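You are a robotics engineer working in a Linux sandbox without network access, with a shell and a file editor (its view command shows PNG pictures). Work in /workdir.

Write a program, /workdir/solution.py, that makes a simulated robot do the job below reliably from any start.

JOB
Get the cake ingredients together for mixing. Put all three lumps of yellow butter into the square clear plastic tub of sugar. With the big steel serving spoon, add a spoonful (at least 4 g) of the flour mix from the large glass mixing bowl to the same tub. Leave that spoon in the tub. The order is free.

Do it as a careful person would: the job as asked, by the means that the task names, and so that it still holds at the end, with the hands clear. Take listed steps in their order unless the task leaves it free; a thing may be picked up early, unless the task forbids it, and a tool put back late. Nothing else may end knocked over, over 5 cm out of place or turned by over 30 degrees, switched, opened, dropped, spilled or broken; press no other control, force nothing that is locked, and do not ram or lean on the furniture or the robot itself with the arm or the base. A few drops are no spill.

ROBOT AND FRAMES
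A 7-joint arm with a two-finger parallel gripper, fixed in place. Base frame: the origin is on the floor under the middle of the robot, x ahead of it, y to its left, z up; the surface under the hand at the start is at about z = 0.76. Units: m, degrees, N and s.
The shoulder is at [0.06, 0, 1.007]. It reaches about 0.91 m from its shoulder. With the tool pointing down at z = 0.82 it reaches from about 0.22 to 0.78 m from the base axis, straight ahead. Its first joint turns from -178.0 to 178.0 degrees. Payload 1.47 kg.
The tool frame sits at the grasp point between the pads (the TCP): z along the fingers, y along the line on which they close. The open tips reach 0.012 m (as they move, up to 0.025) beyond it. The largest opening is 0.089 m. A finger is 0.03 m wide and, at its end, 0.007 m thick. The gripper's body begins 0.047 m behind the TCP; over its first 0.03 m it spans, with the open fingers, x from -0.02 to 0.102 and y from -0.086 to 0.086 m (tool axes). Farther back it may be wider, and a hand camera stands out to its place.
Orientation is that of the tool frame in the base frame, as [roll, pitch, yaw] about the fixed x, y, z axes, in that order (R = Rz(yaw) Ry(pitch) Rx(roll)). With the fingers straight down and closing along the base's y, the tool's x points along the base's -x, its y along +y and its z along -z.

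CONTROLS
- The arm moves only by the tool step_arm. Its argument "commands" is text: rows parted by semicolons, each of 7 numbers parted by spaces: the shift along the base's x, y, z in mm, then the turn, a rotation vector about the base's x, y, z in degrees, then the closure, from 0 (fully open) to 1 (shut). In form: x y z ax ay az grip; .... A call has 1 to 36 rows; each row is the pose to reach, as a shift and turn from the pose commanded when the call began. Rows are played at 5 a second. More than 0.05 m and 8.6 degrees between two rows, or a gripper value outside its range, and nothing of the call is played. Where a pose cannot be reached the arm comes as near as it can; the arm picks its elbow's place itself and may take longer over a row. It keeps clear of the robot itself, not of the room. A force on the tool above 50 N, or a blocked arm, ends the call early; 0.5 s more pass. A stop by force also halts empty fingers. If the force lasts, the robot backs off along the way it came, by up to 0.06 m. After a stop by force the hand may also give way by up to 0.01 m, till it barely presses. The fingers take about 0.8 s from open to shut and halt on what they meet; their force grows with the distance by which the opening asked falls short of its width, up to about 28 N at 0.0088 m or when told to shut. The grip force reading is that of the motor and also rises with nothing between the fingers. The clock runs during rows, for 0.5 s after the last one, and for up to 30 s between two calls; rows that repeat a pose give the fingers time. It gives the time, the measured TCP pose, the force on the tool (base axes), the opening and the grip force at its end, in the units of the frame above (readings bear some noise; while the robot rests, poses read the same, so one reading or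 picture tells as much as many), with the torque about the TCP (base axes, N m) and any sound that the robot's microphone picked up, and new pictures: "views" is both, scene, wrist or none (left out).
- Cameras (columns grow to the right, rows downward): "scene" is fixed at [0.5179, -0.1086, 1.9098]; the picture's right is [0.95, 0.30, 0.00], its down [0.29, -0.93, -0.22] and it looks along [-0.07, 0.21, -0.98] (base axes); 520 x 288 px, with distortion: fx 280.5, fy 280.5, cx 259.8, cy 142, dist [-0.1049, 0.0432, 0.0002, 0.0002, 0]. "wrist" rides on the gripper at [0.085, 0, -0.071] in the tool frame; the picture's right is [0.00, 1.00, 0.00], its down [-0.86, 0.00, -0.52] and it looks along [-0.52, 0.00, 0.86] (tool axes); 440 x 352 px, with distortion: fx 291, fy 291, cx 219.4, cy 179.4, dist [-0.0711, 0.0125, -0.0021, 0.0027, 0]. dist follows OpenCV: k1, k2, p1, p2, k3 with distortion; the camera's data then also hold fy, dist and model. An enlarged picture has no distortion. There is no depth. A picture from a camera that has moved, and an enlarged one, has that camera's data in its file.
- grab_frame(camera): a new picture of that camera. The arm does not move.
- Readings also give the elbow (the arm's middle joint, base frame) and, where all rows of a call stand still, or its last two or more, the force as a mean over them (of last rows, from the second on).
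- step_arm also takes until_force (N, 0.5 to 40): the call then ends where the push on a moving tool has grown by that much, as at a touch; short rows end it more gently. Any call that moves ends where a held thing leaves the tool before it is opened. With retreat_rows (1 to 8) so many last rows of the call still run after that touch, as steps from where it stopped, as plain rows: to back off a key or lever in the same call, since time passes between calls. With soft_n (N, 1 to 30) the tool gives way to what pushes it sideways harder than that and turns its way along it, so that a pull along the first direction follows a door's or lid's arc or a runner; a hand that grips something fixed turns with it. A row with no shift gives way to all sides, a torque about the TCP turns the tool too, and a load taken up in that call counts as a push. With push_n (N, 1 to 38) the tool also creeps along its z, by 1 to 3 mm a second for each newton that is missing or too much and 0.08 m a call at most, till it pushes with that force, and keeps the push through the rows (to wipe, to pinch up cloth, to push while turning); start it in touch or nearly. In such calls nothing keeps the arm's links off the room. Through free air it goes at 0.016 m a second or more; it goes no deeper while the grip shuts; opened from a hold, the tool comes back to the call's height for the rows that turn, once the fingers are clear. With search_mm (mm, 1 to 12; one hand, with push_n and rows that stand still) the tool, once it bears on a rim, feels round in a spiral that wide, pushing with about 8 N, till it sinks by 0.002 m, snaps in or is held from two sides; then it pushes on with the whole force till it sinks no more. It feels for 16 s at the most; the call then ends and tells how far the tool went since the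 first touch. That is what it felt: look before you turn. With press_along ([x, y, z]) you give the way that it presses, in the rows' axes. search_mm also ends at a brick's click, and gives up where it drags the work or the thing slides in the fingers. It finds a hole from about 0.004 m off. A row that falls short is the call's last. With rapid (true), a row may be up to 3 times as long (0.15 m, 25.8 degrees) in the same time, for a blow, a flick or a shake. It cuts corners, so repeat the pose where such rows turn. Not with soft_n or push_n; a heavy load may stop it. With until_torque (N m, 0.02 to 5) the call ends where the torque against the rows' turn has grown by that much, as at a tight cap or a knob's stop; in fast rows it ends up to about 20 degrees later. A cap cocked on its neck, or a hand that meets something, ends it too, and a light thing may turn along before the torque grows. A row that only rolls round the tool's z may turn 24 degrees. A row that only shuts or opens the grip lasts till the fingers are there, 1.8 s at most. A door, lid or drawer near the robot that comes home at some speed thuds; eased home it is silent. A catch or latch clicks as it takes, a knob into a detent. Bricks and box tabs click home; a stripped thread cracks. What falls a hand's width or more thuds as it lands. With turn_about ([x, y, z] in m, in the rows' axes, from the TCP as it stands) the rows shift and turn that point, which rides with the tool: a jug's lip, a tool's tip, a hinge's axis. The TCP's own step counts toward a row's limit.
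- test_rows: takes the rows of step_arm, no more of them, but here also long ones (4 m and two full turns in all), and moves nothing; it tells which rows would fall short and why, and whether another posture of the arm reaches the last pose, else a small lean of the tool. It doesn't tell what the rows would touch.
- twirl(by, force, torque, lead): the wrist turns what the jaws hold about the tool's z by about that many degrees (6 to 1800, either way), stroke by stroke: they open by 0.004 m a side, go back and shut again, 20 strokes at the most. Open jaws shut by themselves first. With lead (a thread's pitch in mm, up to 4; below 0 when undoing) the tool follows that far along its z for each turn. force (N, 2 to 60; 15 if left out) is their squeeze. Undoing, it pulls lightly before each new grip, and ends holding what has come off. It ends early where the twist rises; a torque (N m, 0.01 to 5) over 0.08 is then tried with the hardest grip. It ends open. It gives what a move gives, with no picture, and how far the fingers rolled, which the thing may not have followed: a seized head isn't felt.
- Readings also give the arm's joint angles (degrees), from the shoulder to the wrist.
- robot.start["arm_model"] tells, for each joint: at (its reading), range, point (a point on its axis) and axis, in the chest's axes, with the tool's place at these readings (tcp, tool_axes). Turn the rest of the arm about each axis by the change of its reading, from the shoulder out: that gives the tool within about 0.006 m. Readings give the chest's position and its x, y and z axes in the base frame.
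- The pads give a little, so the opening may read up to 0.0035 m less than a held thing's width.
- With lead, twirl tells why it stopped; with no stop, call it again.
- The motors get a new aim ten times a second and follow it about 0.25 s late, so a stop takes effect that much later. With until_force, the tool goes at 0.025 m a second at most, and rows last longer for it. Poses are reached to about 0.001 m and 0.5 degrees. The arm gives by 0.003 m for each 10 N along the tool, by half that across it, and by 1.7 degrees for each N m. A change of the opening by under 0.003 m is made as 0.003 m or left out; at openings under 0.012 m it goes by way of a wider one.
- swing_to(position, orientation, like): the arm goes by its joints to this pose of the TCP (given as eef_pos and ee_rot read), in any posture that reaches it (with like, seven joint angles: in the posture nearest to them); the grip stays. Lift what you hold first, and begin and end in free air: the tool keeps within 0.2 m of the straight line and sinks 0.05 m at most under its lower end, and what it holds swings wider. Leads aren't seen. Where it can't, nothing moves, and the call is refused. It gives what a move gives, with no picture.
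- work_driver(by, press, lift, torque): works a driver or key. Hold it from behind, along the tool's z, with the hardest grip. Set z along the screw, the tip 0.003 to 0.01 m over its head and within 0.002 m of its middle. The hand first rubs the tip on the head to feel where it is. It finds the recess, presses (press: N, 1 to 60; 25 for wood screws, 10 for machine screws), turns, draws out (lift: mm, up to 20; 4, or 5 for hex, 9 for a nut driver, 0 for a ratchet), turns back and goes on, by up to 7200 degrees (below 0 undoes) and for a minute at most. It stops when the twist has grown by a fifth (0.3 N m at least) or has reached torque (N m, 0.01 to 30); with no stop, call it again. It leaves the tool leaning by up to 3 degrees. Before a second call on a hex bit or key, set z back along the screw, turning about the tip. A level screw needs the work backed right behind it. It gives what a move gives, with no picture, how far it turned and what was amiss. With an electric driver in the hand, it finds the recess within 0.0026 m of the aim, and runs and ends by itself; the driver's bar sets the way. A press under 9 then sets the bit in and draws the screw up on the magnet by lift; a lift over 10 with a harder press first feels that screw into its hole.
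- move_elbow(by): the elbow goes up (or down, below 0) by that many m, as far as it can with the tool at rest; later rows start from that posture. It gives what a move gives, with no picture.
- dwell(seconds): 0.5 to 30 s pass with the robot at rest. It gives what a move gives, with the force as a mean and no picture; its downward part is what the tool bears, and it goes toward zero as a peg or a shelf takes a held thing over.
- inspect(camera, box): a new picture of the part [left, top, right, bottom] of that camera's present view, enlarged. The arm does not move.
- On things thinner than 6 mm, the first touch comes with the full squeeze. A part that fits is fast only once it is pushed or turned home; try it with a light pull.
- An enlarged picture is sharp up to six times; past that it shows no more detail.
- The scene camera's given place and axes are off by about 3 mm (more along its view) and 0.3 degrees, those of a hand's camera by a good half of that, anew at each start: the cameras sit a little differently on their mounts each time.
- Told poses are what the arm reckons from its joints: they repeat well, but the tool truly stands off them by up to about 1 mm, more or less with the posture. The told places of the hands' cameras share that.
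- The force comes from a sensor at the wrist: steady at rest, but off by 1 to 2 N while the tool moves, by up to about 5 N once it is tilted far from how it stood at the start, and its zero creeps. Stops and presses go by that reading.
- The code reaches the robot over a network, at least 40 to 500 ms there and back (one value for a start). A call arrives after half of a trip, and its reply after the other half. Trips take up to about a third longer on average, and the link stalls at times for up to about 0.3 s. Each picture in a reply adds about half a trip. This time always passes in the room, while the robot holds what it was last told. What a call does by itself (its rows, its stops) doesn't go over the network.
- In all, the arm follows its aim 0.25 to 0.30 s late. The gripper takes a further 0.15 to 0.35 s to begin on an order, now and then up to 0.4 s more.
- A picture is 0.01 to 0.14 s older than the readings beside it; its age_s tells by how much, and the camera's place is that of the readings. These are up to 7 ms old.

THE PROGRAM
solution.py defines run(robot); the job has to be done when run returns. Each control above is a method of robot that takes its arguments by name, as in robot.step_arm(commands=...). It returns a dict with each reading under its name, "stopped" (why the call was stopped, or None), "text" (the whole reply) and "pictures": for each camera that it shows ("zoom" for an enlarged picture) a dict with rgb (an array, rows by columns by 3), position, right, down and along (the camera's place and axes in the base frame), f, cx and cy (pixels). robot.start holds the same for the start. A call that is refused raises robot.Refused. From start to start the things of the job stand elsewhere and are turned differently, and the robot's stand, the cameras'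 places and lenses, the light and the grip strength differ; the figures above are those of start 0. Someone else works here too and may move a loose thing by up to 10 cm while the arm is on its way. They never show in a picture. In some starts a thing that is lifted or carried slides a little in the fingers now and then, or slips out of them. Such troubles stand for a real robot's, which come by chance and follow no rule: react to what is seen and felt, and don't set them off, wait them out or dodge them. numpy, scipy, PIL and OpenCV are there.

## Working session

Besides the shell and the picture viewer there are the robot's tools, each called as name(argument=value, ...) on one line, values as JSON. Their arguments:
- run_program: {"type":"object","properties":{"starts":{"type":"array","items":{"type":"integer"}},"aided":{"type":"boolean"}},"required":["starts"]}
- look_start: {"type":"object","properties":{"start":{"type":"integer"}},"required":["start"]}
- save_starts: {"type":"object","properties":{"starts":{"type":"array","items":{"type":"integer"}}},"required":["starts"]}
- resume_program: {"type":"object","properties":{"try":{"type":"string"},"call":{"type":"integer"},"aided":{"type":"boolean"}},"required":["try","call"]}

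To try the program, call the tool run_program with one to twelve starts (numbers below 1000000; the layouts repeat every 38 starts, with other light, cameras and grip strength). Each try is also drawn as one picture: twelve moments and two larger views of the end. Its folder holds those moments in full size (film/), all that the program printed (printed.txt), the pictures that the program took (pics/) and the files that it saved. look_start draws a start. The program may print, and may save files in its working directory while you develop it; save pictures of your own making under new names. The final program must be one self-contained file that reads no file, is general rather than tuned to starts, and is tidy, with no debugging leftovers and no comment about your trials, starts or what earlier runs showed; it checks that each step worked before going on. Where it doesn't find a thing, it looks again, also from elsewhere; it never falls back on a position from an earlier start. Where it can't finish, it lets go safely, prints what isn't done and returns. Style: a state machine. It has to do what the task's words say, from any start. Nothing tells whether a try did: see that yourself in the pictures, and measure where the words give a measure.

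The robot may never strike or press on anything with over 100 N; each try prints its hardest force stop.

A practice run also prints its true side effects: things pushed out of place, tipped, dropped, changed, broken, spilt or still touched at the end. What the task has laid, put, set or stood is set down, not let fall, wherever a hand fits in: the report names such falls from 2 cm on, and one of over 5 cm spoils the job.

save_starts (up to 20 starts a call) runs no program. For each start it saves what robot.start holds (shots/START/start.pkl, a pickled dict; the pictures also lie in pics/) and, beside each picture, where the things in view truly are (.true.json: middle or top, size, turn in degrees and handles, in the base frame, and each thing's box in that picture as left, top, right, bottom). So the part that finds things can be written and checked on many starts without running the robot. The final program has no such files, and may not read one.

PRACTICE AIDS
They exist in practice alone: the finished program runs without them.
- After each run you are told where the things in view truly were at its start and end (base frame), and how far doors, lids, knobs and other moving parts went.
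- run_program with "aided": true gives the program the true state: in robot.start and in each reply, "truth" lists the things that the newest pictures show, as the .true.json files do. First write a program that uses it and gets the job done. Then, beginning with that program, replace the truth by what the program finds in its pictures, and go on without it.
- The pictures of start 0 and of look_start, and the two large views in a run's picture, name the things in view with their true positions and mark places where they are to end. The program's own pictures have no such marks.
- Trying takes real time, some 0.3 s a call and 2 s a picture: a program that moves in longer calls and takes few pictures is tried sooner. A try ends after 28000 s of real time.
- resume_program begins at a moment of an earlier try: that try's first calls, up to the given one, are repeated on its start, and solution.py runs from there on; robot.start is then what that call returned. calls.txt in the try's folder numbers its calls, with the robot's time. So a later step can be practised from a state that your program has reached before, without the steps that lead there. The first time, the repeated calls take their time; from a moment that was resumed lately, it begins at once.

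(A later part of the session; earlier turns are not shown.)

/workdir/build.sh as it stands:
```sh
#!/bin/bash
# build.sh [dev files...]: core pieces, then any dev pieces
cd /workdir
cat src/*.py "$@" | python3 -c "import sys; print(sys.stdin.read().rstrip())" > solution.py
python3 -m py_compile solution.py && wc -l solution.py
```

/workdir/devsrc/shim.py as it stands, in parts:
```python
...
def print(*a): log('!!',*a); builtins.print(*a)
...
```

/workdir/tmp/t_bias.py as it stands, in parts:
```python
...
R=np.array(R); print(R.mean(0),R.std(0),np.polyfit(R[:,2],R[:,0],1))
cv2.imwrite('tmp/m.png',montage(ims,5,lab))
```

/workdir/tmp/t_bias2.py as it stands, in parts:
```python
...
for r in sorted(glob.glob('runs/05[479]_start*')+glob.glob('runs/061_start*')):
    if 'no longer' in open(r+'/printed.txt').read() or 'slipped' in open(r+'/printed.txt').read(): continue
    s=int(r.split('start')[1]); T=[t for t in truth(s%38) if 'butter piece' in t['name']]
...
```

run_program(starts=[274,275,276,277,278,279,280,281,282,283,284,285])

```text
start 274: the program ran to its end; ended at 550 s after 229 calls; force stops 0; side effects: none; picture: runs/065_start274/film.png
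truly, at the start (base frame, m): butter piece middle [0.292, 0.365, 0.784], turned 159.0 degrees; clear plastic tub middle [0.454, 0.218, 0.831], turned 80.0 degrees; butter piece middle [0.56, 0.374, 0.789], turned 45.0 degrees; butter piece middle [0.661, 0.196, 0.782], turned -45.0 degrees; steel serving spoon middle [0.702, -0.06, 0.833], turned -173.0 degrees; large glass mixing bowl middle [0.654, -0.067, 0.813], turned -90.0 degrees
truly, at the end (base frame, m): butter piece middle [0.488, 0.237, 0.808], turned 138.0 degrees; clear plastic tub middle [0.454, 0.219, 0.831], turned 80.0 degrees; butter piece middle [0.432, 0.24, 0.796], turned -128.0 degrees; butter piece middle [0.461, 0.201, 0.791], turned 70.0 degrees; steel serving spoon middle [0.482, 0.239, 0.87], turned -145.0 degrees; large glass mixing bowl middle [0.654, -0.067, 0.813], turned -90.0 degrees; salt mill plunger middle [0.718, 0.35, 0.878], slid to -0.0 (shut 0.0, open 0.016); steel salt mill middle [0.718, 0.35, 0.812], turned -90.0 degrees
truly, parts that move: salt mill plunger slides from 0 (shut) to 16 (open) mm: -0 at the start, -0 to -0 on the way, -0 at the end
grip_lump: the lump is no longer where it was seen
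Done: the butter, a spoonful of flour and the spoon are in the tub.

start 275: the program ran to its end; ended at 389 s after 174 calls; force stops 0; side effects: none; picture: runs/065_start275/film.png
truly, at the start (base frame, m): butter piece middle [0.444, 0.213, 0.784], turned -1.0 degrees; clear plastic tub middle [0.468, 0.009, 0.831], turned 27.0 degrees; butter piece middle [0.328, 0.234, 0.789], turned -58.0 degrees; butter piece middle [0.595, 0.233, 0.782], turned -125.0 degrees; steel serving spoon middle [0.702, -0.26, 0.833], turned -173.0 degrees; large glass mixing bowl middle [0.654, -0.267, 0.813], turned -90.0 degrees
truly, at the end (base frame, m): butter piece middle [0.442, 0.003, 0.798], turned -8.0 degrees; clear plastic tub middle [0.468, 0.009, 0.831], turned 27.0 degrees; butter piece middle [0.484, 0.028, 0.797], turned -105.0 degrees; butter piece middle [0.438, 0.026, 0.832], turned 150.0 degrees; steel serving spoon middle [0.475, 0.043, 0.871], turned -105.0 degrees; large glass mixing bowl middle [0.654, -0.267, 0.813], turned -90.0 degrees; salt mill plunger middle [0.718, 0.15, 0.878], slid to -0.0 (shut 0.0, open 0.016); steel salt mill middle [0.718, 0.15, 0.812], turned -90.0 degrees
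truly, parts that move: salt mill plunger slides from 0 (shut) to 16 (open) mm: -0 at the start, -0 to -0 on the way, -0 at the end
Done: the butter, a spoonful of flour and the spoon are in the tub.

start 276: the program ran to its end; ended at 704 s after 352 calls; force stops 0; side effects: none; picture: runs/065_start276/film.png
truly, at the start (base frame, m): butter piece middle [0.529, 0.471, 0.784], turned 84.0 degrees; clear plastic tub middle [0.492, 0.192, 0.831], turned -125.0 degrees; butter piece middle [0.691, 0.305, 0.789], turned 103.0 degrees; butter piece middle [0.711, 0.5, 0.782], turned -33.0 degrees; steel serving spoon middle [0.752, -0.01, 0.833], turned -173.0 degrees; large glass mixing bowl middle [0.704, -0.017, 0.813], turned -90.0 degrees
truly, at the end (base frame, m): butter piece middle [0.501, 0.213, 0.799], turned 82.0 degrees; clear plastic tub middle [0.492, 0.192, 0.831], turned -125.0 degrees; butter piece middle [0.499, 0.172, 0.807], turned 176.0 degrees; butter piece middle [0.46, 0.185, 0.8], turned -69.0 degrees; steel serving spoon middle [0.815, 0.003, 0.878], turned -172.0 degrees; large glass mixing bowl middle [0.704, -0.017, 0.813], turned -90.0 degrees
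truly, parts that move: salt mill plunger slides from 0 (shut) to 16 (open) mm: -0 at the start, -0 to -0 on the way, -0 at the end
level_spoon: the held thing slipped
size_up_spoon: the spoon is not to be seen in the bowl
size_up_spoon: the spoon is not to be seen in the bowl
size_up_spoon: the spoon is not to be seen in the bowl
size_up_spoon: the spoon is not to be seen in the bowl
size_up_spoon: the spoon is not to be seen in the bowl
size_up_spoon: the spoon is not to be seen in the bowl
size_up_spoon: the spoon is not to be seen in the bowl
size_up_spoon: the spoon is not to be seen in the bowl
size_up_spoon: the spoon is not to be seen in the bowl
size_up_spoon: the spoon is not to be seen in the bowl
size_up_spoon: the spoon is not to be seen in the bowl
size_up_spoon: the spoon is not to be seen in the bowl
size_up_spoon: the spoon is not to be seen in the bowl
size_up_spoon: the spoon is not to be seen in the bowl
size_up_spoon: the spoon is not to be seen in the bowl
Not done. Not known to be in the tub: a spoonful of flour, the spoon.

start 277: the program ran to its end; ended at 384 s after 189 calls; force stops 0; side effects: none; picture: runs/065_start277/film.png
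truly, at the start (base frame, m): butter piece middle [0.391, 0.332, 0.784], turned 57.0 degrees; clear plastic tub middle [0.598, 0.282, 0.831], turned -103.0 degrees; butter piece middle [0.36, 0.519, 0.789], turned -142.0 degrees; butter piece middle [0.698, 0.501, 0.782], turned 3.0 degrees; steel serving spoon middle [0.702, -0.06, 0.833], turned -173.0 degrees; large glass mixing bowl middle [0.654, -0.067, 0.813], turned -90.0 degrees
truly, at the end (base frame, m): butter piece middle [0.565, 0.262, 0.796], turned -36.0 degrees; clear plastic tub middle [0.598, 0.282, 0.831], turned -103.0 degrees; butter piece middle [0.617, 0.264, 0.795], turned 139.0 degrees; butter piece middle [0.578, 0.31, 0.791], turned 17.0 degrees; steel serving spoon middle [0.621, 0.249, 0.879], turned 123.0 degrees; large glass mixing bowl middle [0.654, -0.067, 0.813], turned -90.0 degrees; salt mill plunger middle [0.718, 0.35, 0.878], slid to -0.0 (shut 0.0, open 0.016); steel salt mill middle [0.718, 0.35, 0.812], turned -90.0 degrees; strawberry middle [0.807, 0.301, 0.797], turned -40.0 degrees; strawberry middle [0.776, 0.26, 0.781], turned 8.0 degrees; strawberry middle [0.78, 0.304, 0.781], turned 33.0 degrees; strawberry middle [0.794, 0.278, 0.784], turned 71.0 degrees; strawberry middle [0.827, 0.275, 0.804], turned 44.0 degrees; strawberry middle [0.797, 0.228, 0.78], turned -134.0 degrees; strawberry middle [0.814, 0.249, 0.784], turned -62.0 degrees; strawberry middle [0.841, 0.305, 0.805], turned 156.0 degrees
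truly, parts that move: salt mill plunger slides from 0 (shut) to 16 (open) mm: -0 at the start, -0 to -0 on the way, -0 at the end
Done: the butter, a spoonful of flour and the spoon are in the tub.

start 278: the program ran to its end; ended at 448 s after 217 calls; force stops 0; side effects: none; picture: runs/065_start278/film.png
truly, at the start (base frame, m): butter piece middle [0.58, 0.41, 0.784], turned -69.0 degrees; clear plastic tub middle [0.6, 0.102, 0.831], turned 146.0 degrees; butter piece middle [0.351, 0.356, 0.789], turned 1.0 degrees; butter piece middle [0.442, 0.144, 0.782], turned -35.0 degrees; steel serving spoon middle [0.702, -0.11, 0.833], turned -173.0 degrees; large glass mixing bowl middle [0.654, -0.117, 0.813], turned -90.0 degrees
truly, at the end (base frame, m): butter piece middle [0.578, 0.088, 0.793], turned 153.0 degrees; clear plastic tub middle [0.6, 0.101, 0.831], turned 146.0 degrees; butter piece middle [0.633, 0.103, 0.823], turned -73.0 degrees; butter piece middle [0.6, 0.127, 0.792], turned -120.0 degrees; steel serving spoon middle [0.594, 0.135, 0.868], turned -84.0 degrees; large glass mixing bowl middle [0.654, -0.117, 0.813], turned -90.0 degrees; salt mill plunger middle [0.718, 0.3, 0.878], slid to -0.0 (shut 0.0, open 0.016); baking powder lid middle [0.794, -0.048, 0.857], turned -105.0 degrees; steel salt mill middle [0.718, 0.3, 0.812], turned -90.0 degrees; strawberry middle [0.776, 0.21, 0.781], turned 8.0 degrees; strawberry middle [0.797, 0.178, 0.78], turned -134.0 degrees; strawberry middle [0.817, 0.164, 0.788], turned -168.0 degrees; white baking powder tub middle [0.794, -0.048, 0.81], turned -105.0 degrees; gold butter wrapper middle [0.798, 0.051, 0.788], turned -112.0 degrees; strawberry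 middle [0.794, 0.228, 0.784], turned 71.0 degrees; strawberry middle [0.814, 0.199, 0.784], turned -62.0 degrees
truly, parts that move: salt mill plunger slides from 0 (shut) to 16 (open) mm: -0 at the start, -0 to -0 on the way, -0 at the end; kitchen scale tare button slides from 0 (shut) to 2 (open) mm: -0 at the start, -0 to -0 on the way, -0 at the end
grip_lump: the lump is no longer where it was seen
Done: the butter, a spoonful of flour and the spoon are in the tub.

start 279: the program ran to its end; ended at 428 s after 186 calls; force stops 0; side effects: none; picture: runs/065_start279/film.png
truly, at the start (base frame, m): butter piece middle [0.473, 0.265, 0.784], turned 78.0 degrees; clear plastic tub middle [0.588, 0.134, 0.831], turned -11.0 degrees; butter piece middle [0.654, 0.342, 0.789], turned 81.0 degrees; butter piece middle [0.584, 0.249, 0.782], turned -118.0 degrees; steel serving spoon middle [0.702, -0.11, 0.833], turned -173.0 degrees; large glass mixing bowl middle [0.654, -0.117, 0.813], turned -90.0 degrees
truly, at the end (base frame, m): butter piece middle [0.581, 0.145, 0.787], turned 36.0 degrees; clear plastic tub middle [0.589, 0.133, 0.831], turned -11.0 degrees; butter piece middle [0.597, 0.113, 0.801], turned -73.0 degrees; butter piece middle [0.621, 0.153, 0.801], turned 160.0 degrees; steel serving spoon middle [0.616, 0.151, 0.869], turned -146.0 degrees; large glass mixing bowl middle [0.654, -0.117, 0.813], turned -90.0 degrees; salt mill plunger middle [0.718, 0.3, 0.878], slid to -0.0 (shut 0.0, open 0.016); steel salt mill middle [0.718, 0.3, 0.812], turned -90.0 degrees; baking powder lid middle [0.794, -0.048, 0.857], turned -105.0 degrees; strawberry middle [0.776, 0.21, 0.781], turned 8.0 degrees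; strawberry middle [0.797, 0.178, 0.78], turned -134.0 degrees; strawberry middle [0.817, 0.164, 0.788], turned -168.0 degrees; strawberry middle [0.794, 0.228, 0.784], turned 71.0 degrees; strawberry middle [0.807, 0.251, 0.797], turned -40.0 degrees; strawberry middle [0.827, 0.225, 0.804], turned 44.0 degrees; strawberry middle [0.814, 0.199, 0.784], turned -62.0 degrees
truly, parts that move: salt mill plunger slides from 0 (shut) to 16 (open) mm: -0 at the start, -0 to -0 on the way, -0 at the end
Done: the butter, a spoonful of flour and the spoon are in the tub.

start 280: the program ran to its end; ended at 407 s after 185 calls; force stops 0; side effects: none; picture: runs/065_start280/film.png
truly, at the start (base frame, m): butter piece middle [0.438, 0.429, 0.784], turned -94.0 degrees; clear plastic tub middle [0.535, 0.126, 0.831], turned 33.0 degrees; butter piece middle [0.722, 0.387, 0.789], turned -130.0 degrees; butter piece middle [0.753, 0.044, 0.782], turned -70.0 degrees; steel serving spoon middle [0.752, -0.11, 0.833], turned -173.0 degrees; large glass mixing bowl middle [0.704, -0.117, 0.813], turned -90.0 degrees
truly, at the end (base frame, m): butter piece middle [0.538, 0.133, 0.788], turned 120.0 degrees; clear plastic tub middle [0.535, 0.126, 0.831], turned 34.0 degrees; butter piece middle [0.544, 0.098, 0.799], turned -77.0 degrees; butter piece middle [0.496, 0.133, 0.821], turned 133.0 degrees; steel serving spoon middle [0.528, 0.095, 0.867], turned 79.0 degrees; large glass mixing bowl middle [0.704, -0.117, 0.813], turned -90.0 degrees; salt mill plunger middle [0.768, 0.3, 0.878], slid to -0.0 (shut 0.0, open 0.016); steel salt mill middle [0.768, 0.3, 0.812], turned -90.0 degrees; baking powder lid middle [0.844,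 -0.048, 0.857], turned -105.0 degrees
truly, parts that move: salt mill plunger slides from 0 (shut) to 16 (open) mm: -0 at the start, -0 to -0 on the way, -0 at the end
Done: the butter, a spoonful of flour and the spoon are in the tub.

start 281: the program ran to its end; ended at 433 s after 210 calls; force stops 0; side effects: none; picture: runs/065_start281/film.png
truly, at the start (base frame, m): butter piece middle [0.645, 0.403, 0.784], turned -92.0 degrees; clear plastic tub middle [0.487, 0.063, 0.831], turned 130.0 degrees; butter piece middle [0.612, 0.336, 0.789], turned 28.0 degrees; butter piece middle [0.499, 0.211, 0.782], turned 108.0 degrees; steel serving spoon middle [0.752, -0.11, 0.833], turned -173.0 degrees; large glass mixing bowl middle [0.704, -0.117, 0.813], turned -90.0 degrees
truly, at the end (base frame, m): butter piece middle [0.493, 0.034, 0.812], turned -29.0 degrees; clear plastic tub middle [0.487, 0.063, 0.831], turned 130.0 degrees; butter piece middle [0.462, 0.068, 0.796], turned -12.0 degrees; butter piece middle [0.517, 0.067, 0.801], turned 87.0 degrees; steel serving spoon middle [0.484, 0.032, 0.865], turned 86.0 degrees; large glass mixing bowl middle [0.704, -0.117, 0.813], turned -90.0 degrees; salt mill plunger middle [0.768, 0.3, 0.878], slid to -0.0 (shut 0.0, open 0.016)
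truly, parts that move: salt mill plunger slides from 0 (shut) to 16 (open) mm: -0 at the start, -0 to -0 on the way, -0 at the end
grip_lump: the lump is no longer where it was seen
Done: the butter, a spoonful of flour and the spoon are in the tub.

start 282: the program ran to its end; ended at 397 s after 184 calls; force stops 0; side effects: none; picture: runs/065_start282/film.png
truly, at the start (base frame, m): butter piece middle [0.333, 0.212, 0.784], turned 167.0 degrees; clear plastic tub middle [0.427, 0.067, 0.831], turned -105.0 degrees; butter piece middle [0.484, 0.366, 0.789], turned 170.0 degrees; butter piece middle [0.584, 0.472, 0.782], turned 96.0 degrees; steel serving spoon middle [0.702, -0.11, 0.833], turned -173.0 degrees; large glass mixing bowl middle [0.654, -0.117, 0.813], turned -90.0 degrees
truly, at the end (base frame, m): butter piece middle [0.453, 0.083, 0.803], turned -150.0 degrees; clear plastic tub middle [0.427, 0.067, 0.831], turned -104.0 degrees; butter piece middle [0.437, 0.043, 0.792], turned 156.0 degrees; butter piece middle [0.408, 0.095, 0.791], turned 16.0 degrees; steel serving spoon middle [0.454, 0.088, 0.87], turned -151.0 degrees; large glass mixing bowl middle [0.654, -0.117, 0.813], turned -90.0 degrees
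truly, parts that move: salt mill plunger slides from 0 (shut) to 16 (open) mm: -0 at the start, -0 to -0 on the way, -0 at the end; kitchen scale tare button slides from 0 (shut) to 2 (open) mm: -0 at the start, -0 to -0 on the way, -0 at the end
Done: the butter, a spoonful of flour and the spoon are in the tub.

start 283: the program ran to its end; ended at 548 s after 246 calls; force stops 0; side effects: none; picture: runs/065_start283/film.png
truly, at the start (base frame, m): butter piece middle [0.341, 0.314, 0.784], turned -88.0 degrees; clear plastic tub middle [0.579, 0.17, 0.831], turned -65.0 degrees; butter piece middle [0.553, 0.472, 0.789], turned -165.0 degrees; butter piece middle [0.656, 0.386, 0.782], turned 165.0 degrees; steel serving spoon middle [0.702, -0.06, 0.833], turned -173.0 degrees; large glass mixing bowl middle [0.654, -0.067, 0.813], turned -90.0 degrees
truly, at the end (base frame, m): butter piece middle [0.587, 0.194, 0.791], turned -93.0 degrees; clear plastic tub middle [0.579, 0.17, 0.831], turned -65.0 degrees; butter piece middle [0.577, 0.144, 0.796], turned 89.0 degrees; butter piece middle [0.551, 0.166, 0.807], turned 122.0 degrees; steel serving spoon middle [0.617, 0.156, 0.883], turned 156.0 degrees; large glass mixing bowl middle [0.654, -0.067, 0.813], turned -90.0 degrees; salt mill plunger middle [0.718, 0.35, 0.878], slid to -0.0 (shut 0.0, open 0.016); baking powder lid middle [0.794, 0.002, 0.857], turned -105.0 degrees; steel salt mill middle [0.718, 0.35, 0.812], turned -90.0 degrees; strawberry middle [0.776, 0.26, 0.781], turned 8.0 degrees; strawberry middle [0.797, 0.228, 0.78], turned -134.0 degrees; strawberry middle [0.817, 0.214, 0.788], turned -168.0 degrees; strawberry middle [0.794, 0.278, 0.784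], turned 71.0 degrees; strawberry middle [0.807, 0.301, 0.797], turned -40.0 degrees; strawberry middle [0.814, 0.249, 0.784], turned -62.0 degrees; strawberry middle [0.78, 0.304, 0.781], turned 33.0 degrees
truly, parts that move: salt mill plunger slides from 0 (shut) to 16 (open) mm: -0 at the start, -0 to -0 on the way, -0 at the end
level_spoon: the held thing slipped
scoop: the held thing slipped
scoop: the handle is not in the fingers
Done: the butter, a spoonful of flour and the spoon are in the tub.

start 284: the program ran to its end; ended at 401 s after 194 calls; force stops 0; side effects: none; picture: runs/065_start284/film.png
truly, at the start (base frame, m): butter piece middle [0.357, 0.042, 0.784], turned -126.0 degrees; clear plastic tub middle [0.59, 0.122, 0.831], turned -90.0 degrees; butter piece middle [0.424, 0.386, 0.789], turned 132.0 degrees; butter piece middle [0.619, 0.433, 0.782], turned 34.0 degrees; steel serving spoon middle [0.702, -0.11, 0.833], turned -173.0 degrees; large glass mixing bowl middle [0.654, -0.117, 0.813], turned -90.0 degrees
truly, at the end (base frame, m): butter piece middle [0.608, 0.107, 0.795], turned -139.0 degrees; clear plastic tub middle [0.589, 0.123, 0.831], turned -91.0 degrees; butter piece middle [0.566, 0.106, 0.808], turned 44.0 degrees; butter piece middle [0.568, 0.151, 0.788], turned 144.0 degrees; steel serving spoon middle [0.617, 0.097, 0.878], turned 135.0 degrees; large glass mixing bowl middle [0.654, -0.117, 0.813], turned -90.0 degrees; salt mill plunger middle [0.718, 0.301, 0.878], slid to -0.0 (shut 0.0, open 0.016); baking powder lid middle [0.794, -0.048, 0.857], turned -105.0 degrees; steel salt mill middle [0.718, 0.301, 0.812], turned -90.0 degrees; strawberry middle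 [0.776, 0.21, 0.781], turned 8.0 degrees; strawberry middle [0.797, 0.178, 0.78], turned -134.0 degrees; strawberry middle [0.817, 0.164, 0.788], turned -168.0 degrees; strawberry middle [0.794, 0.228, 0.784], turned 71.0 degrees; strawberry middle [0.806, 0.251, 0.797], turned -40.0 degrees; strawberry middle [0.814, 0.199, 0.784], turned -62.0 degrees; strawberry middle [0.827, 0.225, 0.804], turned 44.0 degrees
truly, parts that move: salt mill plunger slides from 0 (shut) to 16 (open) mm: -0 at the start, -0 to -0 on the way, -0 at the end
grip_lump: the lump is no longer where it was seen
Done: the butter, a spoonful of flour and the spoon are in the tub.

start 285: the program ran to its end; ended at 379 s after 185 calls; force stops 0; side effects: none; picture: runs/065_start285/film.png
truly, at the start (base frame, m): butter piece middle [0.47, 0.259, 0.784], turned -96.0 degrees; clear plastic tub middle [0.44, 0.105, 0.831], turned -158.0 degrees; butter piece middle [0.318, 0.363, 0.789], turned 129.0 degrees; butter piece middle [0.6, 0.091, 0.782], turned 120.0 degrees; steel serving spoon middle [0.702, -0.11, 0.833], turned -173.0 degrees; large glass mixing bowl middle [0.654, -0.117, 0.813], turned -90.0 degrees
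truly, at the end (base frame, m): butter piece middle [0.455, 0.14, 0.804], turned -103.0 degrees; clear plastic tub middle [0.44, 0.106, 0.831], turned -158.0 degrees; butter piece middle [0.445, 0.096, 0.793], turned 139.0 degrees; butter piece middle [0.414, 0.123, 0.794], turned 58.0 degrees; steel serving spoon middle [0.453, 0.14, 0.874], turned -111.0 degrees; large glass mixing bowl middle [0.654, -0.117, 0.813], turned -90.0 degrees; salt mill plunger middle [0.718, 0.301, 0.878], slid to -0.0 (shut 0.0, open 0.016)
truly, parts that move: salt mill plunger slides from 0 (shut) to 16 (open) mm: -0 at the start, -0 to -0 on the way, -0 at the end
Done: the butter, a spoonful of flour and the spoon are in the tub.
```

View /workdir/runs/065_start276/film.png

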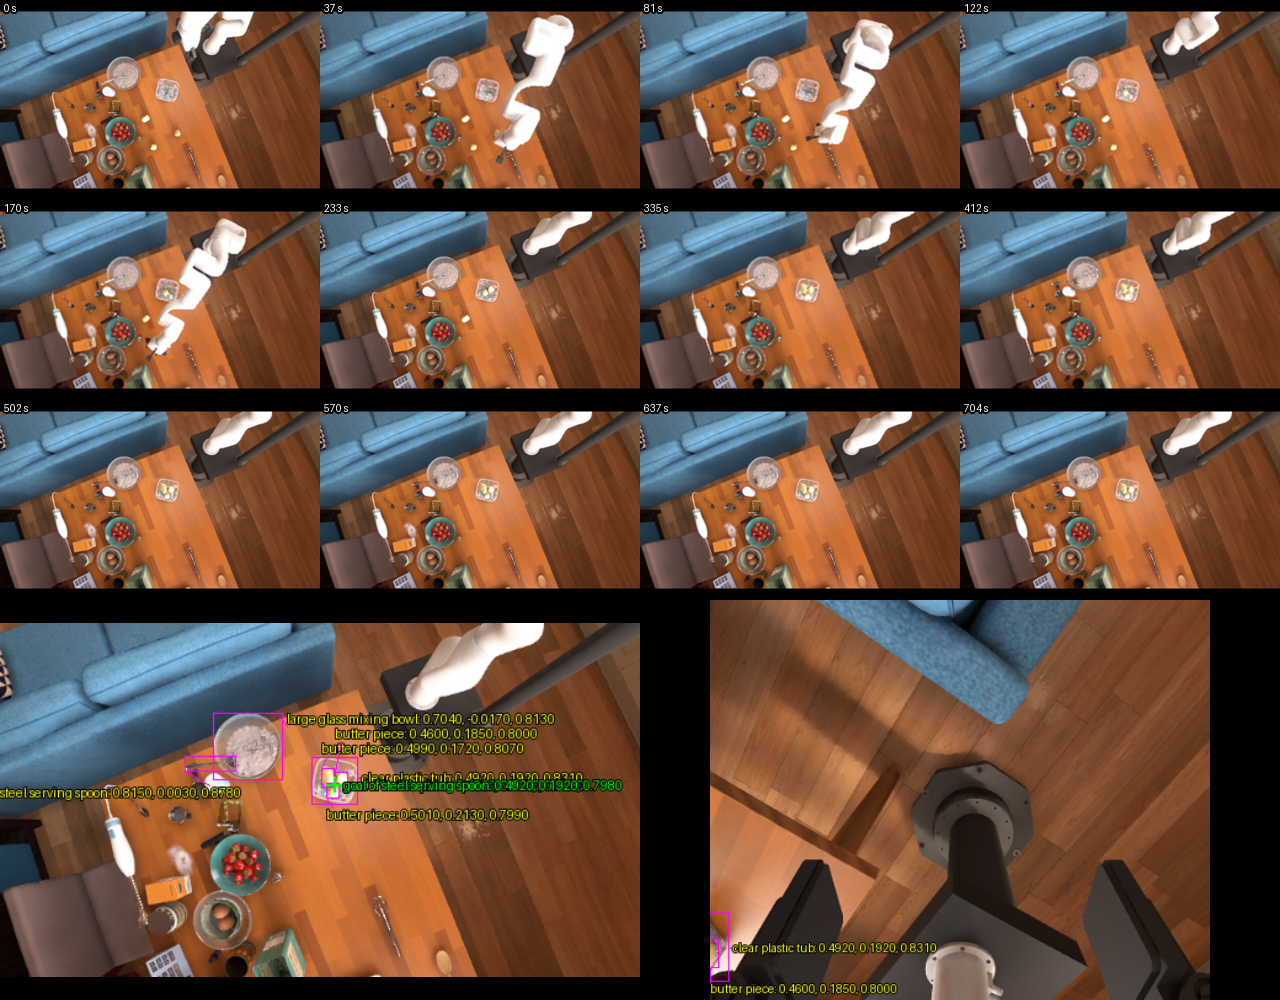

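```bash
cd /workdir && ls runs/065_start276/pics | tail -130 | tr '\n' ' '; echo; sed -n '165,215p' runs/065_start276/calls.txt | cut -c1-260; cat tmp/ed.py; cat devsrc/shim.py
```

```text
233_scene.json 233_scene.png 234_zoom.json 234_zoom.png 235_zoom.json 235_zoom.png 238_wrist.json 238_wrist.png 240_wrist.json 240_wrist.png 246_scene.json 246_scene.png 247_zoom.json 247_zoom.png 248_zoom.json 248_zoom.png 251_wrist.json 251_wrist.png 253_wrist.json 253_wrist.png 258_scene.json 258_scene.png 259_zoom.json 259_zoom.png 260_zoom.json 260_zoom.png 263_wrist.json 263_wrist.png 265_wrist.json 265_wrist.png 270_scene.json 270_scene.png 271_zoom.json 271_zoom.png 272_zoom.json 272_zoom.png 275_wrist.json 275_wrist.png 277_wrist.json 277_wrist.png 282_scene.json 282_scene.png 283_zoom.json 283_zoom.png 284_zoom.json 284_zoom.png 287_wrist.json 287_wrist.png 289_wrist.json 289_wrist.png 294_scene.json 294_scene.png 295_zoom.json 295_zoom.png 296_zoom.json 296_zoom.png 299_wrist.json 299_wrist.png 301_wrist.json 301_wrist.png 306_scene.json 306_scene.png 307_zoom.json 307_zoom.png 308_zoom.json 308_zoom.png 311_wrist.json 311_wrist.png 313_wrist.json 313_wrist.png 318_scene.json 318_scene.png 319_zoom.json 319_zoom.png 320_zoom.json 320_zoom.png 323_wrist.json 323_wrist.png 325_wrist.json 325_wrist.png 330_scene.json 330_scene.png 331_zoom.json 331_zoom.png 332_zoom.json 332_zoom.png 335_wrist.json 335_wrist.png 337_wrist.json 337_wrist.png 342_scene.json 342_scene.png 343_zoom.json 343_zoom.png 344_zoom.json 344_zoom.png 347_wrist.json 347_wrist.png 349_wrist.json 349_wrist.png 354_scene.json 354_scene.png 355_zoom.json 355_zoom.png 356_zoom.json 356_zoom.png 359_wrist.json 359_wrist.png 361_wrist.json 361_wrist.png 366_scene.json 366_scene.png 367_zoom.json 367_zoom.png 368_zoom.json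 368_zoom.png 371_wrist.json 371_wrist.png 373_wrist.json 373_wrist.png 378_scene.json 378_scene.png 379_zoom.json 379_zoom.png 380_zoom.json 380_zoom.png 383_wrist.json 383_wrist.png 385_wrist.json 385_wrist.png 
165 351.5 s step_arm
166 353.0 s step_arm
167 357.0 s step_arm
168 357.2 s grab_frame
169 360.6 s step_arm
170 362.2 s dwell
171 363.8 s step_arm
172 368.4 s step_arm
173 369.9 s swing_to
174 370.1 s grab_frame
175 371.4 s inspect
176 376.6 s step_arm
177 378.0 s swing_to
178 378.2 s grab_frame
179 381.4 s step_arm
180 381.6 s grab_frame
181 384.2 s dwell
182 385.1 s step_arm
183 389.3 s step_arm
184 390.8 s swing_to
185 391.0 s grab_frame
186 392.4 s inspect
187 393.6 s inspect
188 399.2 s step_arm
189 400.7 s swing_to
190 400.9 s grab_frame
191 403.7 s step_arm
192 403.9 s grab_frame
193 406.5 s dwell
194 407.5 s step_arm
195 411.7 s step_arm
196 413.1 s swing_to
197 413.3 s grab_frame
198 414.9 s inspect
199 416.0 s inspect
200 421.5 s step_arm
201 423.0 s swing_to
202 423.2 s grab_frame
203 426.1 s step_arm
204 426.3 s grab_frame
205 429.0 s dwell
206 430.0 s step_arm
207 434.2 s step_arm
208 435.6 s swing_to
209 435.8 s grab_frame
210 437.5 s inspect
211 438.7 s inspect
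212 444.1 s step_arm
213 445.6 s swing_to
214 445.8 s grab_frame
215 448.6 s step_arm
def sub(path, old, new):
    s=open(path).read(); assert s.count(old)==1,(path,old,s.count(old)); open(path,'w').write(s.replace(old,new))
def between(path, a, b, new):
    s=open(path).read(); i=s.index(a); j=s.index(b,i) if b else len(s); open(path,'w').write(s[:i]+new+s[j:])
A,B,C,D,P,J=['/workdir/src/'+n for n in ('a_base.py','b_arm.py','c_view.py','d_find.py','e_plan.py','f_job.py')]
# ---- practice shim
import builtins, traceback, time as _time, functools
_log=open('log.txt','w')
def log(*a): builtins.print(*a,file=_log,flush=True)
def print(*a): log('!!',*a); builtins.print(*a)
np.set_printoptions(precision=3,suppress=True,linewidth=200)
class Spy:
    def __init__(s,robot): s.r=robot; s.n=0; s.start=robot.start; s.Refused=robot.Refused; s.truth=robot.start.get('truth')
    def __getattr__(s,name):
        def call(**kw):
            s.n+=1; r=getattr(s.r,name)(**kw)
            if 'eef_pos' in r and name!='grab_frame':
                ask=f" ask {(1-float(kw['commands'].split()[-1]))*OPENING:.4f}" if 'commands' in kw else ''
                log(f"  {s.n} {name} t{r['time']} p{r['eef_pos']} rot{r['ee_rot']} F{r.get('mean force',r['ft_force']) if name=='dwell' else r['ft_force']}{' M%s'%r['moment'] if name=='dwell' else ''} gap {r['finger_gap']} sq {r['grasp_force']}{ask} q{np.round(r['joint angles']).astype(int).tolist()}",(r['stopped'] or '').split(';')[0])
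            else: log(f"  {s.n} {name} {kw.get('camera','')}")
            for line in r['text'].split('\n'):
                if any(w in line for w in ('sound','short','thud','heard','leant','hardest')): log('     >>',line)
                if 'leant' in line: builtins.print('LEANT',s.n,line)
            if r.get('truth') and r.get('pictures'):
                s.truth=r['truth']
                log('     T',' | '.join(f"{t['name'].split()[-1]} {t['centre']} y{t.get('yaw')} t{t.get('tilt')}" for t in r['truth'] if any(w in t['name'] for w in ('butter piece','plastic tub','serving spoon'))))
                sp=[t for t in r['truth'] if 'serving spoon' in t['name']]; job=s.job
                if sp and job.hold is not None:
                    ps=job.arm.pose; t=sp[0]
                    log('     H',(1000*ps.to_tool(np.array(t['centre']))).round(1),'pitch %.0f'%(t['tilt']-ps.lean),'yaw %.0f'%wrap(t['yaw']+180-ps.heading),'tilt',t['tilt'],'| believed',(1000*ps.to_tool(job.hold.spoon(ps).centre)).round(1),job.hold)
            return r
        return call
def _wrap(name,fn):
    @functools.wraps(fn)
    def state(self):
        log('STATE',name,'cpu %.1f'%_time.process_time())
        nxt=fn(self)
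        log('   ->',{'survey':lambda:(self.tub,self.bowl,self.target,len(self.butter)),'size_up_lump':lambda:(self.lump,self.grip),'carry_lump':lambda:self.tub,'carry_spoon':lambda:(self.tub,self.hold),'scoop':lambda:self.hold,'level_spoon':lambda:self.hold,'size_up_spoon':lambda:(self.bowl,self.spoon),'grip_spoon':lambda:self.hold,'pour':lambda:self.flour_in}.get(name,lambda:'')())
        return nxt
    return state
for _n in 'survey search size_up_lump grip_lump carry_lump release_lump size_up_spoon grip_spoon scoop level_spoon carry_spoon pour refill leave_spoon check recover give_up'.split():
    if hasattr(Job,_n): setattr(Job,_n,_wrap(_n,getattr(Job,_n)))
SETUP=lambda job:None
def run(robot):
    try:
        spy=Spy(robot); spy.job=Job(spy); SETUP(spy.job); spy.job.run()
    except Exception: traceback.print_exc(file=_log); _log.flush(); builtins.print('CRASH')
```

```bash
cd /workdir && ls runs/065_start276/pics/*.png | sed 's/.*\///' | awk -F_ '$1>185 && $1<232' | tr '\n' ' '; sed -n '150,176p' runs/065_start276/calls.txt; python - <<'E'
import glob,cv2,numpy as np
fs=[f for f in sorted(glob.glob('runs/065_start276/pics/*.png')) if 196<=int(f.split('/')[-1][:3])<=220]
print(fs)
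ims=[]
for f in fs:
    im=cv2.imread(f); s=min(620/im.shape[1],496/im.shape[0]); im=cv2.resize(im,None,fx=s,fy=s,interpolation=cv2.INTER_CUBIC)
    c=np.zeros((496,620,3),np.uint8); c[:im.shape[0],:im.shape[1]]=im[:496,:620]; cv2.putText(c,f.split('/')[-1],(5,20),0,0.6,(0,255,0),1); ims.append(c)
while len(ims)%3: ims.append(np.zeros_like(ims[0]))
cv2.imwrite('tmp/m.png',np.vstack([np.hstack(ims[i:i+3]) for i in range(0,len(ims),3)]))
E
```

```text
188_wrist.png 192_scene.png 193_zoom.png 196_wrist.png 202_wrist.png 208_scene.png 209_zoom.png 212_wrist.png 214_wrist.png 220_scene.png 221_zoom.png 222_zoom.png 225_wrist.png 227_wrist.png 150 316.6 s step_arm
151 316.8 s grab_frame
152 320.0 s step_arm
153 324.0 s step_arm
154 325.4 s step_arm
155 328.3 s step_arm
156 328.5 s grab_frame
157 334.7 s step_arm
158 336.2 s swing_to
159 336.4 s grab_frame
160 337.8 s inspect
161 343.3 s step_arm
162 344.7 s swing_to
163 344.9 s grab_frame
164 348.5 s step_arm
165 351.5 s step_arm
166 353.0 s step_arm
167 357.0 s step_arm
168 357.2 s grab_frame
169 360.6 s step_arm
170 362.2 s dwell
171 363.8 s step_arm
172 368.4 s step_arm
173 369.9 s swing_to
174 370.1 s grab_frame
175 371.4 s inspect
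176 376.6 s step_arm
['runs/065_start276/pics/196_wrist.png', 'runs/065_start276/pics/202_wrist.png', 'runs/065_start276/pics/208_scene.png', 'runs/065_start276/pics/209_zoom.png', 'runs/065_start276/pics/212_wrist.png', 'runs/065_start276/pics/214_wrist.png', 'runs/065_start276/pics/220_scene.png']
```

View /workdir/tmp/m.png

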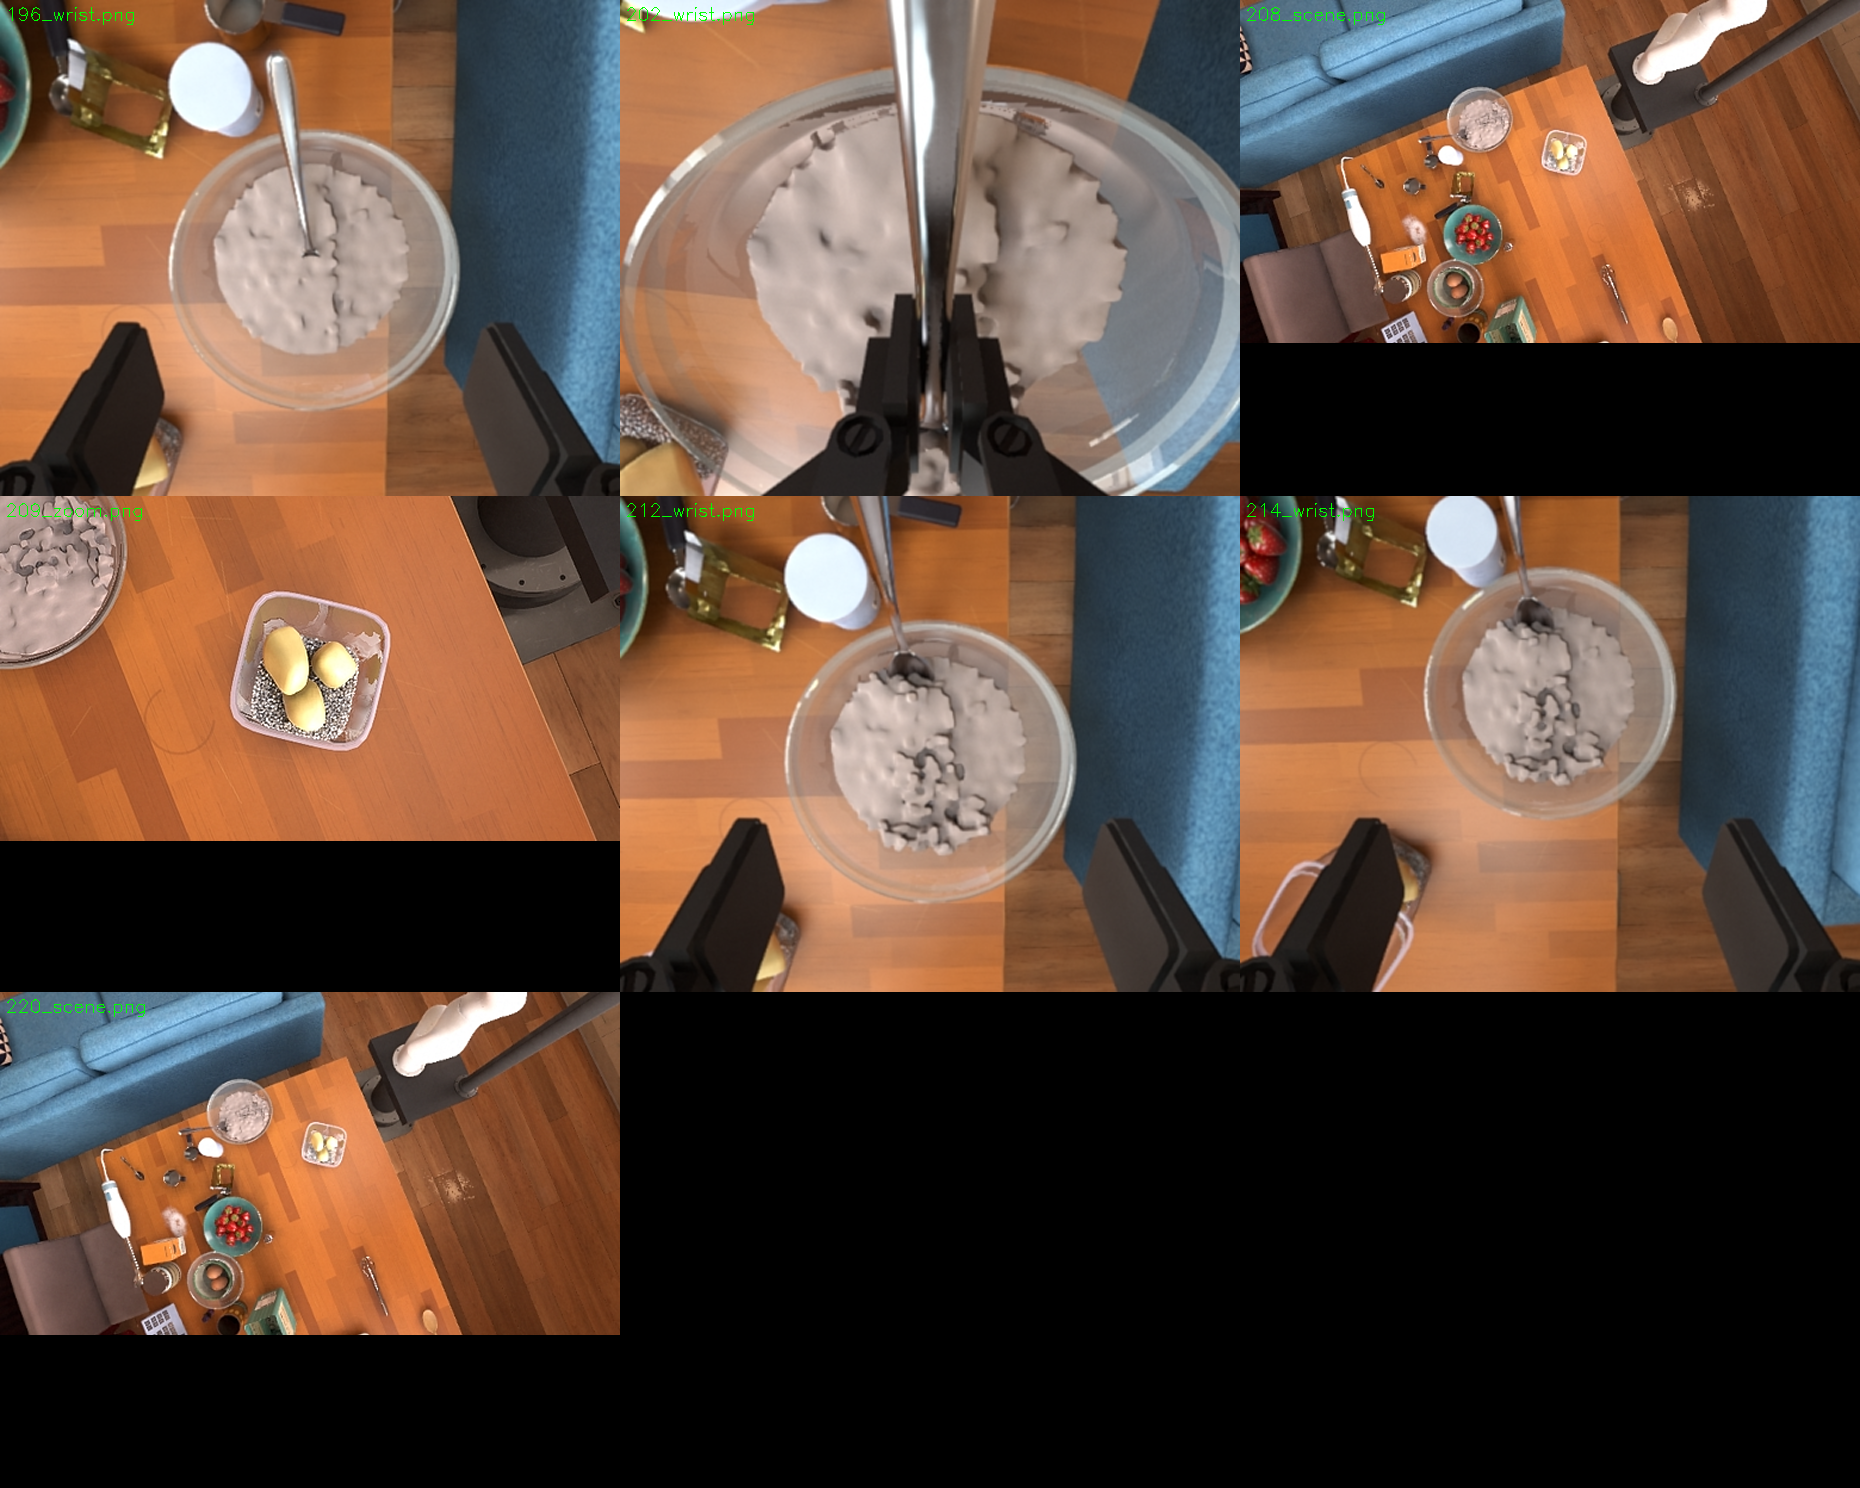

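```bash
cd /workdir && grep -HE '^(scoop|level_spoon|carry_spoon|pour|refill|leave_spoon|grip_spoon|size_up_spoon|recover)' runs/*/printed.txt | sed 's/runs\///; s/\/printed.txt//' | uniq -c | tail -70; ls -d runs/* | wc -l; ls devsrc tmp
```

```text
     10 012_start10:recover: the arm did not reach its pose (it fell short)
      7 012_start5:recover: the arm did not reach its pose (it fell short)
      1 012_start9:size_up_spoon: the spoon is not in the bowl
     11 012_start9:recover: the arm did not reach its pose (it fell short)
      1 020_start17:refill: no flour shows on the spoon
     16 020_start34:carry_spoon: the tub is not under the spoon
      5 020_start5:carry_spoon: the tub is not under the spoon
      1 020_start5:refill: no flour shows on the spoon
      1 022_start34:grip_spoon: the fingers met something on their way round the handle
     16 023_start5:size_up_spoon: the spoon is not to be seen in the bowl
      2 024_start103:carry_spoon: the flour is no longer on the spoon
      1 031_start119:scoop: the held thing slipped out of the fingers
     15 039_start176:size_up_spoon: the spoon is not to be seen in the bowl
      1 061_start234:recover: the arm did not reach its pose (it fell short)
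      1 065_start276:level_spoon: the held thing slipped
     15 065_start276:size_up_spoon: the spoon is not to be seen in the bowl
      1 065_start283:level_spoon: the held thing slipped
      1 065_start283:scoop: the held thing slipped
      1 065_start283:scoop: the handle is not in the fingers
326
devsrc:
collect.py
collect2.py
cram.py
force_refill.py
resume_check.py
resume_lump.py
save_views.py
shim.py
spoon_only.py
weigh.py

tmp:
a.png
b.png
b1.py
bias.npy
c1.py
col.py
col2.py
e1.py
e2.py
e3.py
e30.py
e31.py
e4.py
e5.py
e_plan_old.py
ed.py
endpics.py
eval0.pkl
eval0_old.pkl
eval1.pkl
eval1_old.pkl
evalset.py
evalview.py
final_041.py
final_059.py
final_061.py
final_065.py
grips.py
h1.py
h2.py
h3.py
held.pkl
holdset.pkl
holdset.py
hollow0.pkl
hollow1.pkl
lumppics.py
m.png
m1.png
m2.png
mkset.py
near.py
o0.txt
o1.txt
plan_test.py
pre.py
r1.py
rel3_0.pkl
relief.pkl
set.pkl
show.py
sight.pkl
sight0.pkl
sil.py
sp.py
src_019
src_024
src_028
src_028b
src_032
src_033
src_039
src_054
src_057
src_061
st.py
st2.py
st3.py
st4.py
t10.py
t11.py
t12.py
t13.py
t14.py
t15.py
t153.py
t155.py
t157.py
t16.py
t17.py
t18.py
t19.py
t2.py
t3.py
t30.py
t31.py
t32.py
t33.py
t34.py
t35.py
t36.py
t37.py
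t38.py
t39.py
t4.py
t5.py
t6.py
t7.py
t8.py
t9.py
t_200.py
t_234.py
t_234b.py
t_arc.py
t_bag.py
t_bias.py
t_bias2.py
t_bias3.py
t_cov.py
t_cram.py
t_entry.py
t_err.py
t_flip.py
t_hollow.py
t_hollow2.py
t_load.py
t_load2.py
t_lumps.py
t_past.py
t_plans.py
t_reach.py
t_rel.py
t_rel2.py
t_rel3.py
t_rel4.py
t_rel5.py
t_retry.py
t_ring.py
t_shade.py
t_shade2.py
t_slips.py
t_sq.py
t_sq2.py
t_views.py
t_wall.py
t_wb.py
t_wrist.py
tub.py
vis.py
ystat.py
```

```bash
cd /workdir && cat runs/065_start283/calls.txt | sed -n '140,246p' | awk '{printf "%s:%s:%s ", $1,$2,$4}'; echo; ls runs/065_start283/pics/*.png | sed 's/.*\///' | awk -F_ '$1>170' | tr '\n' ' '; cat runs/065_start283/pics/$(ls runs/065_start283/pics | grep wrist.json | tail -1)
```

```text
140:299.1:step_arm 141:300.7:step_arm 142:302.4:step_arm 143:304.0:step_arm 144:305.6:step_arm 145:307.6:step_arm 146:309.3:step_arm 147:311.1:step_arm 148:312.9:step_arm 149:314.6:step_arm 150:316.2:step_arm 151:318.0:step_arm 152:320.2:step_arm 153:321.9:step_arm 154:323.9:step_arm 155:330.9:step_arm 156:331.1:grab_frame 157:334.4:step_arm 158:338.6:step_arm 159:340.0:step_arm 160:342.9:step_arm 161:343.1:grab_frame 162:348.5:step_arm 163:350.2:swing_to 164:350.4:grab_frame 165:351.8:inspect 166:356.7:step_arm 167:358.1:swing_to 168:358.4:grab_frame 169:361.9:step_arm 170:364.9:step_arm 171:366.4:step_arm 172:370.1:step_arm 173:370.4:grab_frame 174:371.7:step_arm 175:373.4:dwell 176:375.0:step_arm 177:377.3:step_arm 178:381.9:step_arm 179:383.6:swing_to 180:383.8:grab_frame 181:385.3:inspect 182:390.4:step_arm 183:391.8:swing_to 184:392.0:grab_frame 185:395.9:step_arm 186:398.8:step_arm 187:400.4:step_arm 188:404.4:step_arm 189:404.6:grab_frame 190:413.0:step_arm 191:415.8:step_arm 192:417.3:step_arm 193:419.6:step_arm 194:421.6:step_arm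 195:423.2:step_arm 196:425.5:step_arm 197:428.1:step_arm 198:431.9:step_arm 199:432.1:grab_frame 200:437.7:step_arm 201:440.7:step_arm 202:442.2:step_arm 203:444.4:step_arm 204:446.2:dwell 205:447.7:step_arm 206:450.1:step_arm 207:454.5:step_arm 208:456.2:swing_to 209:456.5:grab_frame 210:458.1:inspect 211:463.0:step_arm 212:464.5:swing_to 213:464.7:grab_frame 214:470.0:step_arm 215:473.0:step_arm 216:474.5:step_arm 217:478.5:step_arm 218:478.8:grab_frame 219:480.6:dwell 220:482.2:step_arm 221:484.5:step_arm 222:488.7:step_arm 223:488.9:grab_frame 224:490.5:inspect 225:495.6:step_arm 226:495.8:grab_frame 227:500.9:step_arm 228:503.9:step_arm 229:505.4:step_arm 230:509.6:step_arm 231:509.8:grab_frame 232:515.8:step_arm 233:516.0:grab_frame 234:520.4:step_arm 235:520.6:grab_frame 236:527.4:step_arm 237:529.1:dwell 238:529.4:grab_frame 239:532.8:step_arm 240:536.3:step_arm 241:537.7:step_arm 242:539.2:step_arm 243:541.4:step_arm 244:544.0:step_arm 245:547.4:step_arm 246:547.6:grab_frame 
188_wrist.png 193_wrist.png 197_scene.png 198_zoom.png 201_wrist.png 207_wrist.png 214_scene.png 215_zoom.png 218_wrist.png 224_wrist.png 235_wrist.png 246_scene.png 247_zoom.png 250_wrist.png 255_wrist.png 261_scene.png 262_zoom.png 264_wrist.png 269_wrist.png 272_wrist.png 274_wrist.png 277_wrist.png 286_wrist.png {"position": [0.6368, 0.1905, 1.2159], "right": [0.3153, -0.949, -0.0041], "down": [-0.9314, -0.3103, 0.1906], "along": [-0.1821, -0.0563, -0.9816], "f": 291.0, "cx": 219.4, "cy": 179.4, "fy": 291.0, "dist": [-0.0711, 0.0125, -0.0021, 0.0027, 0], "model": "radial", "age_s": 0.027}
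```

```bash
cd /workdir && cat > tmp/mont.py <<'E'
import sys,glob,cv2,numpy as np
run,lo,hi=sys.argv[1],int(sys.argv[2]),int(sys.argv[3]); kinds=sys.argv[4] if len(sys.argv)>4 else 'wrist'
fs=[f for f in sorted(glob.glob(f'runs/{run}/pics/*.png')) if lo<=int(f.split('/')[-1][:3])<=hi and f.split('_')[-1][:-4] in kinds]
ims=[]
for f in fs:
    im=cv2.imread(f); s=min(440/im.shape[1],352/im.shape[0]); im=cv2.resize(im,None,fx=s,fy=s,interpolation=cv2.INTER_CUBIC)
    c=np.zeros((352,440,3),np.uint8); c[:im.shape[0],:im.shape[1]]=im[:352,:440]; cv2.putText(c,f.split('/')[-1],(5,20),0,0.6,(0,255,0),1); ims.append(c)
while len(ims)%4: ims.append(np.zeros_like(ims[0]))
cv2.imwrite('tmp/m.png',np.vstack([np.hstack(ims[i:i+4]) for i in range(0,len(ims),4)]))
E
python tmp/mont.py 065_start283 200 290; cat devsrc/spoon_only.py devsrc/resume_check.py devsrc/force_refill.py devsrc/save_views.py devsrc/weigh.py; ./build.sh devsrc/shim.py
```

```text
def SETUP(job): job.lumps_in=3

def run(robot):
    log(sorted(robot.start.keys()))
    robot.start.setdefault('pictures',{})
    robot.start['pictures']=dict(robot.start['pictures'] or {},scene=robot.grab_frame(camera='scene')['pictures']['scene'])
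    spy=Spy(robot); job=spy.job=Job(spy)
    job.arm.asked=0.03
    job.tub=Tub(np.array([0.595,0.137,0.902]),-14.0); job.lumps_in=3; job.flour_in=True; job.spoon_left=True
    job.spoon=Spoon(np.array([0.625,0.154,0.87]),30.0,46.0)
    job.survey=job.check
    job.run()

_fl=find_load; _cnt=[0]
def find_load(*a,**k):
    _cnt[0]+=1
    return None if _cnt[0] in FAILS else _fl(*a,**k)
FAILS=(1,)
import pickle
_find_relief=find_relief; _ALL=[]
def find_relief(views,lump):
    t=_time.process_time(); r=_find_relief(views,lump)
    _ALL.append(dict(views=[{**v.__dict__,'rgb':(v.rgb*255).round().astype(np.uint8)} for v in views],lump=lump.__dict__,relief=r))
    pickle.dump(_ALL,open('views.pkl','wb')); log('relief',len(r),'cpu %.1f'%(_time.process_time()-t))
    return r

def SETUP(job):
    global SETTLE
    job.lumps_in=3
    k=int(1e4*job.robot.start['pictures']['scene']['rgb'].mean())%4
    SETTLE=(14,24,30,36)[k]; builtins.print('SETTLE',SETTLE)
def _stop(self): builtins.print('tilt',self.hold.spoon(self.arm.pose).tilt); return None
Job.pour=_stop
1734 solution.py
```

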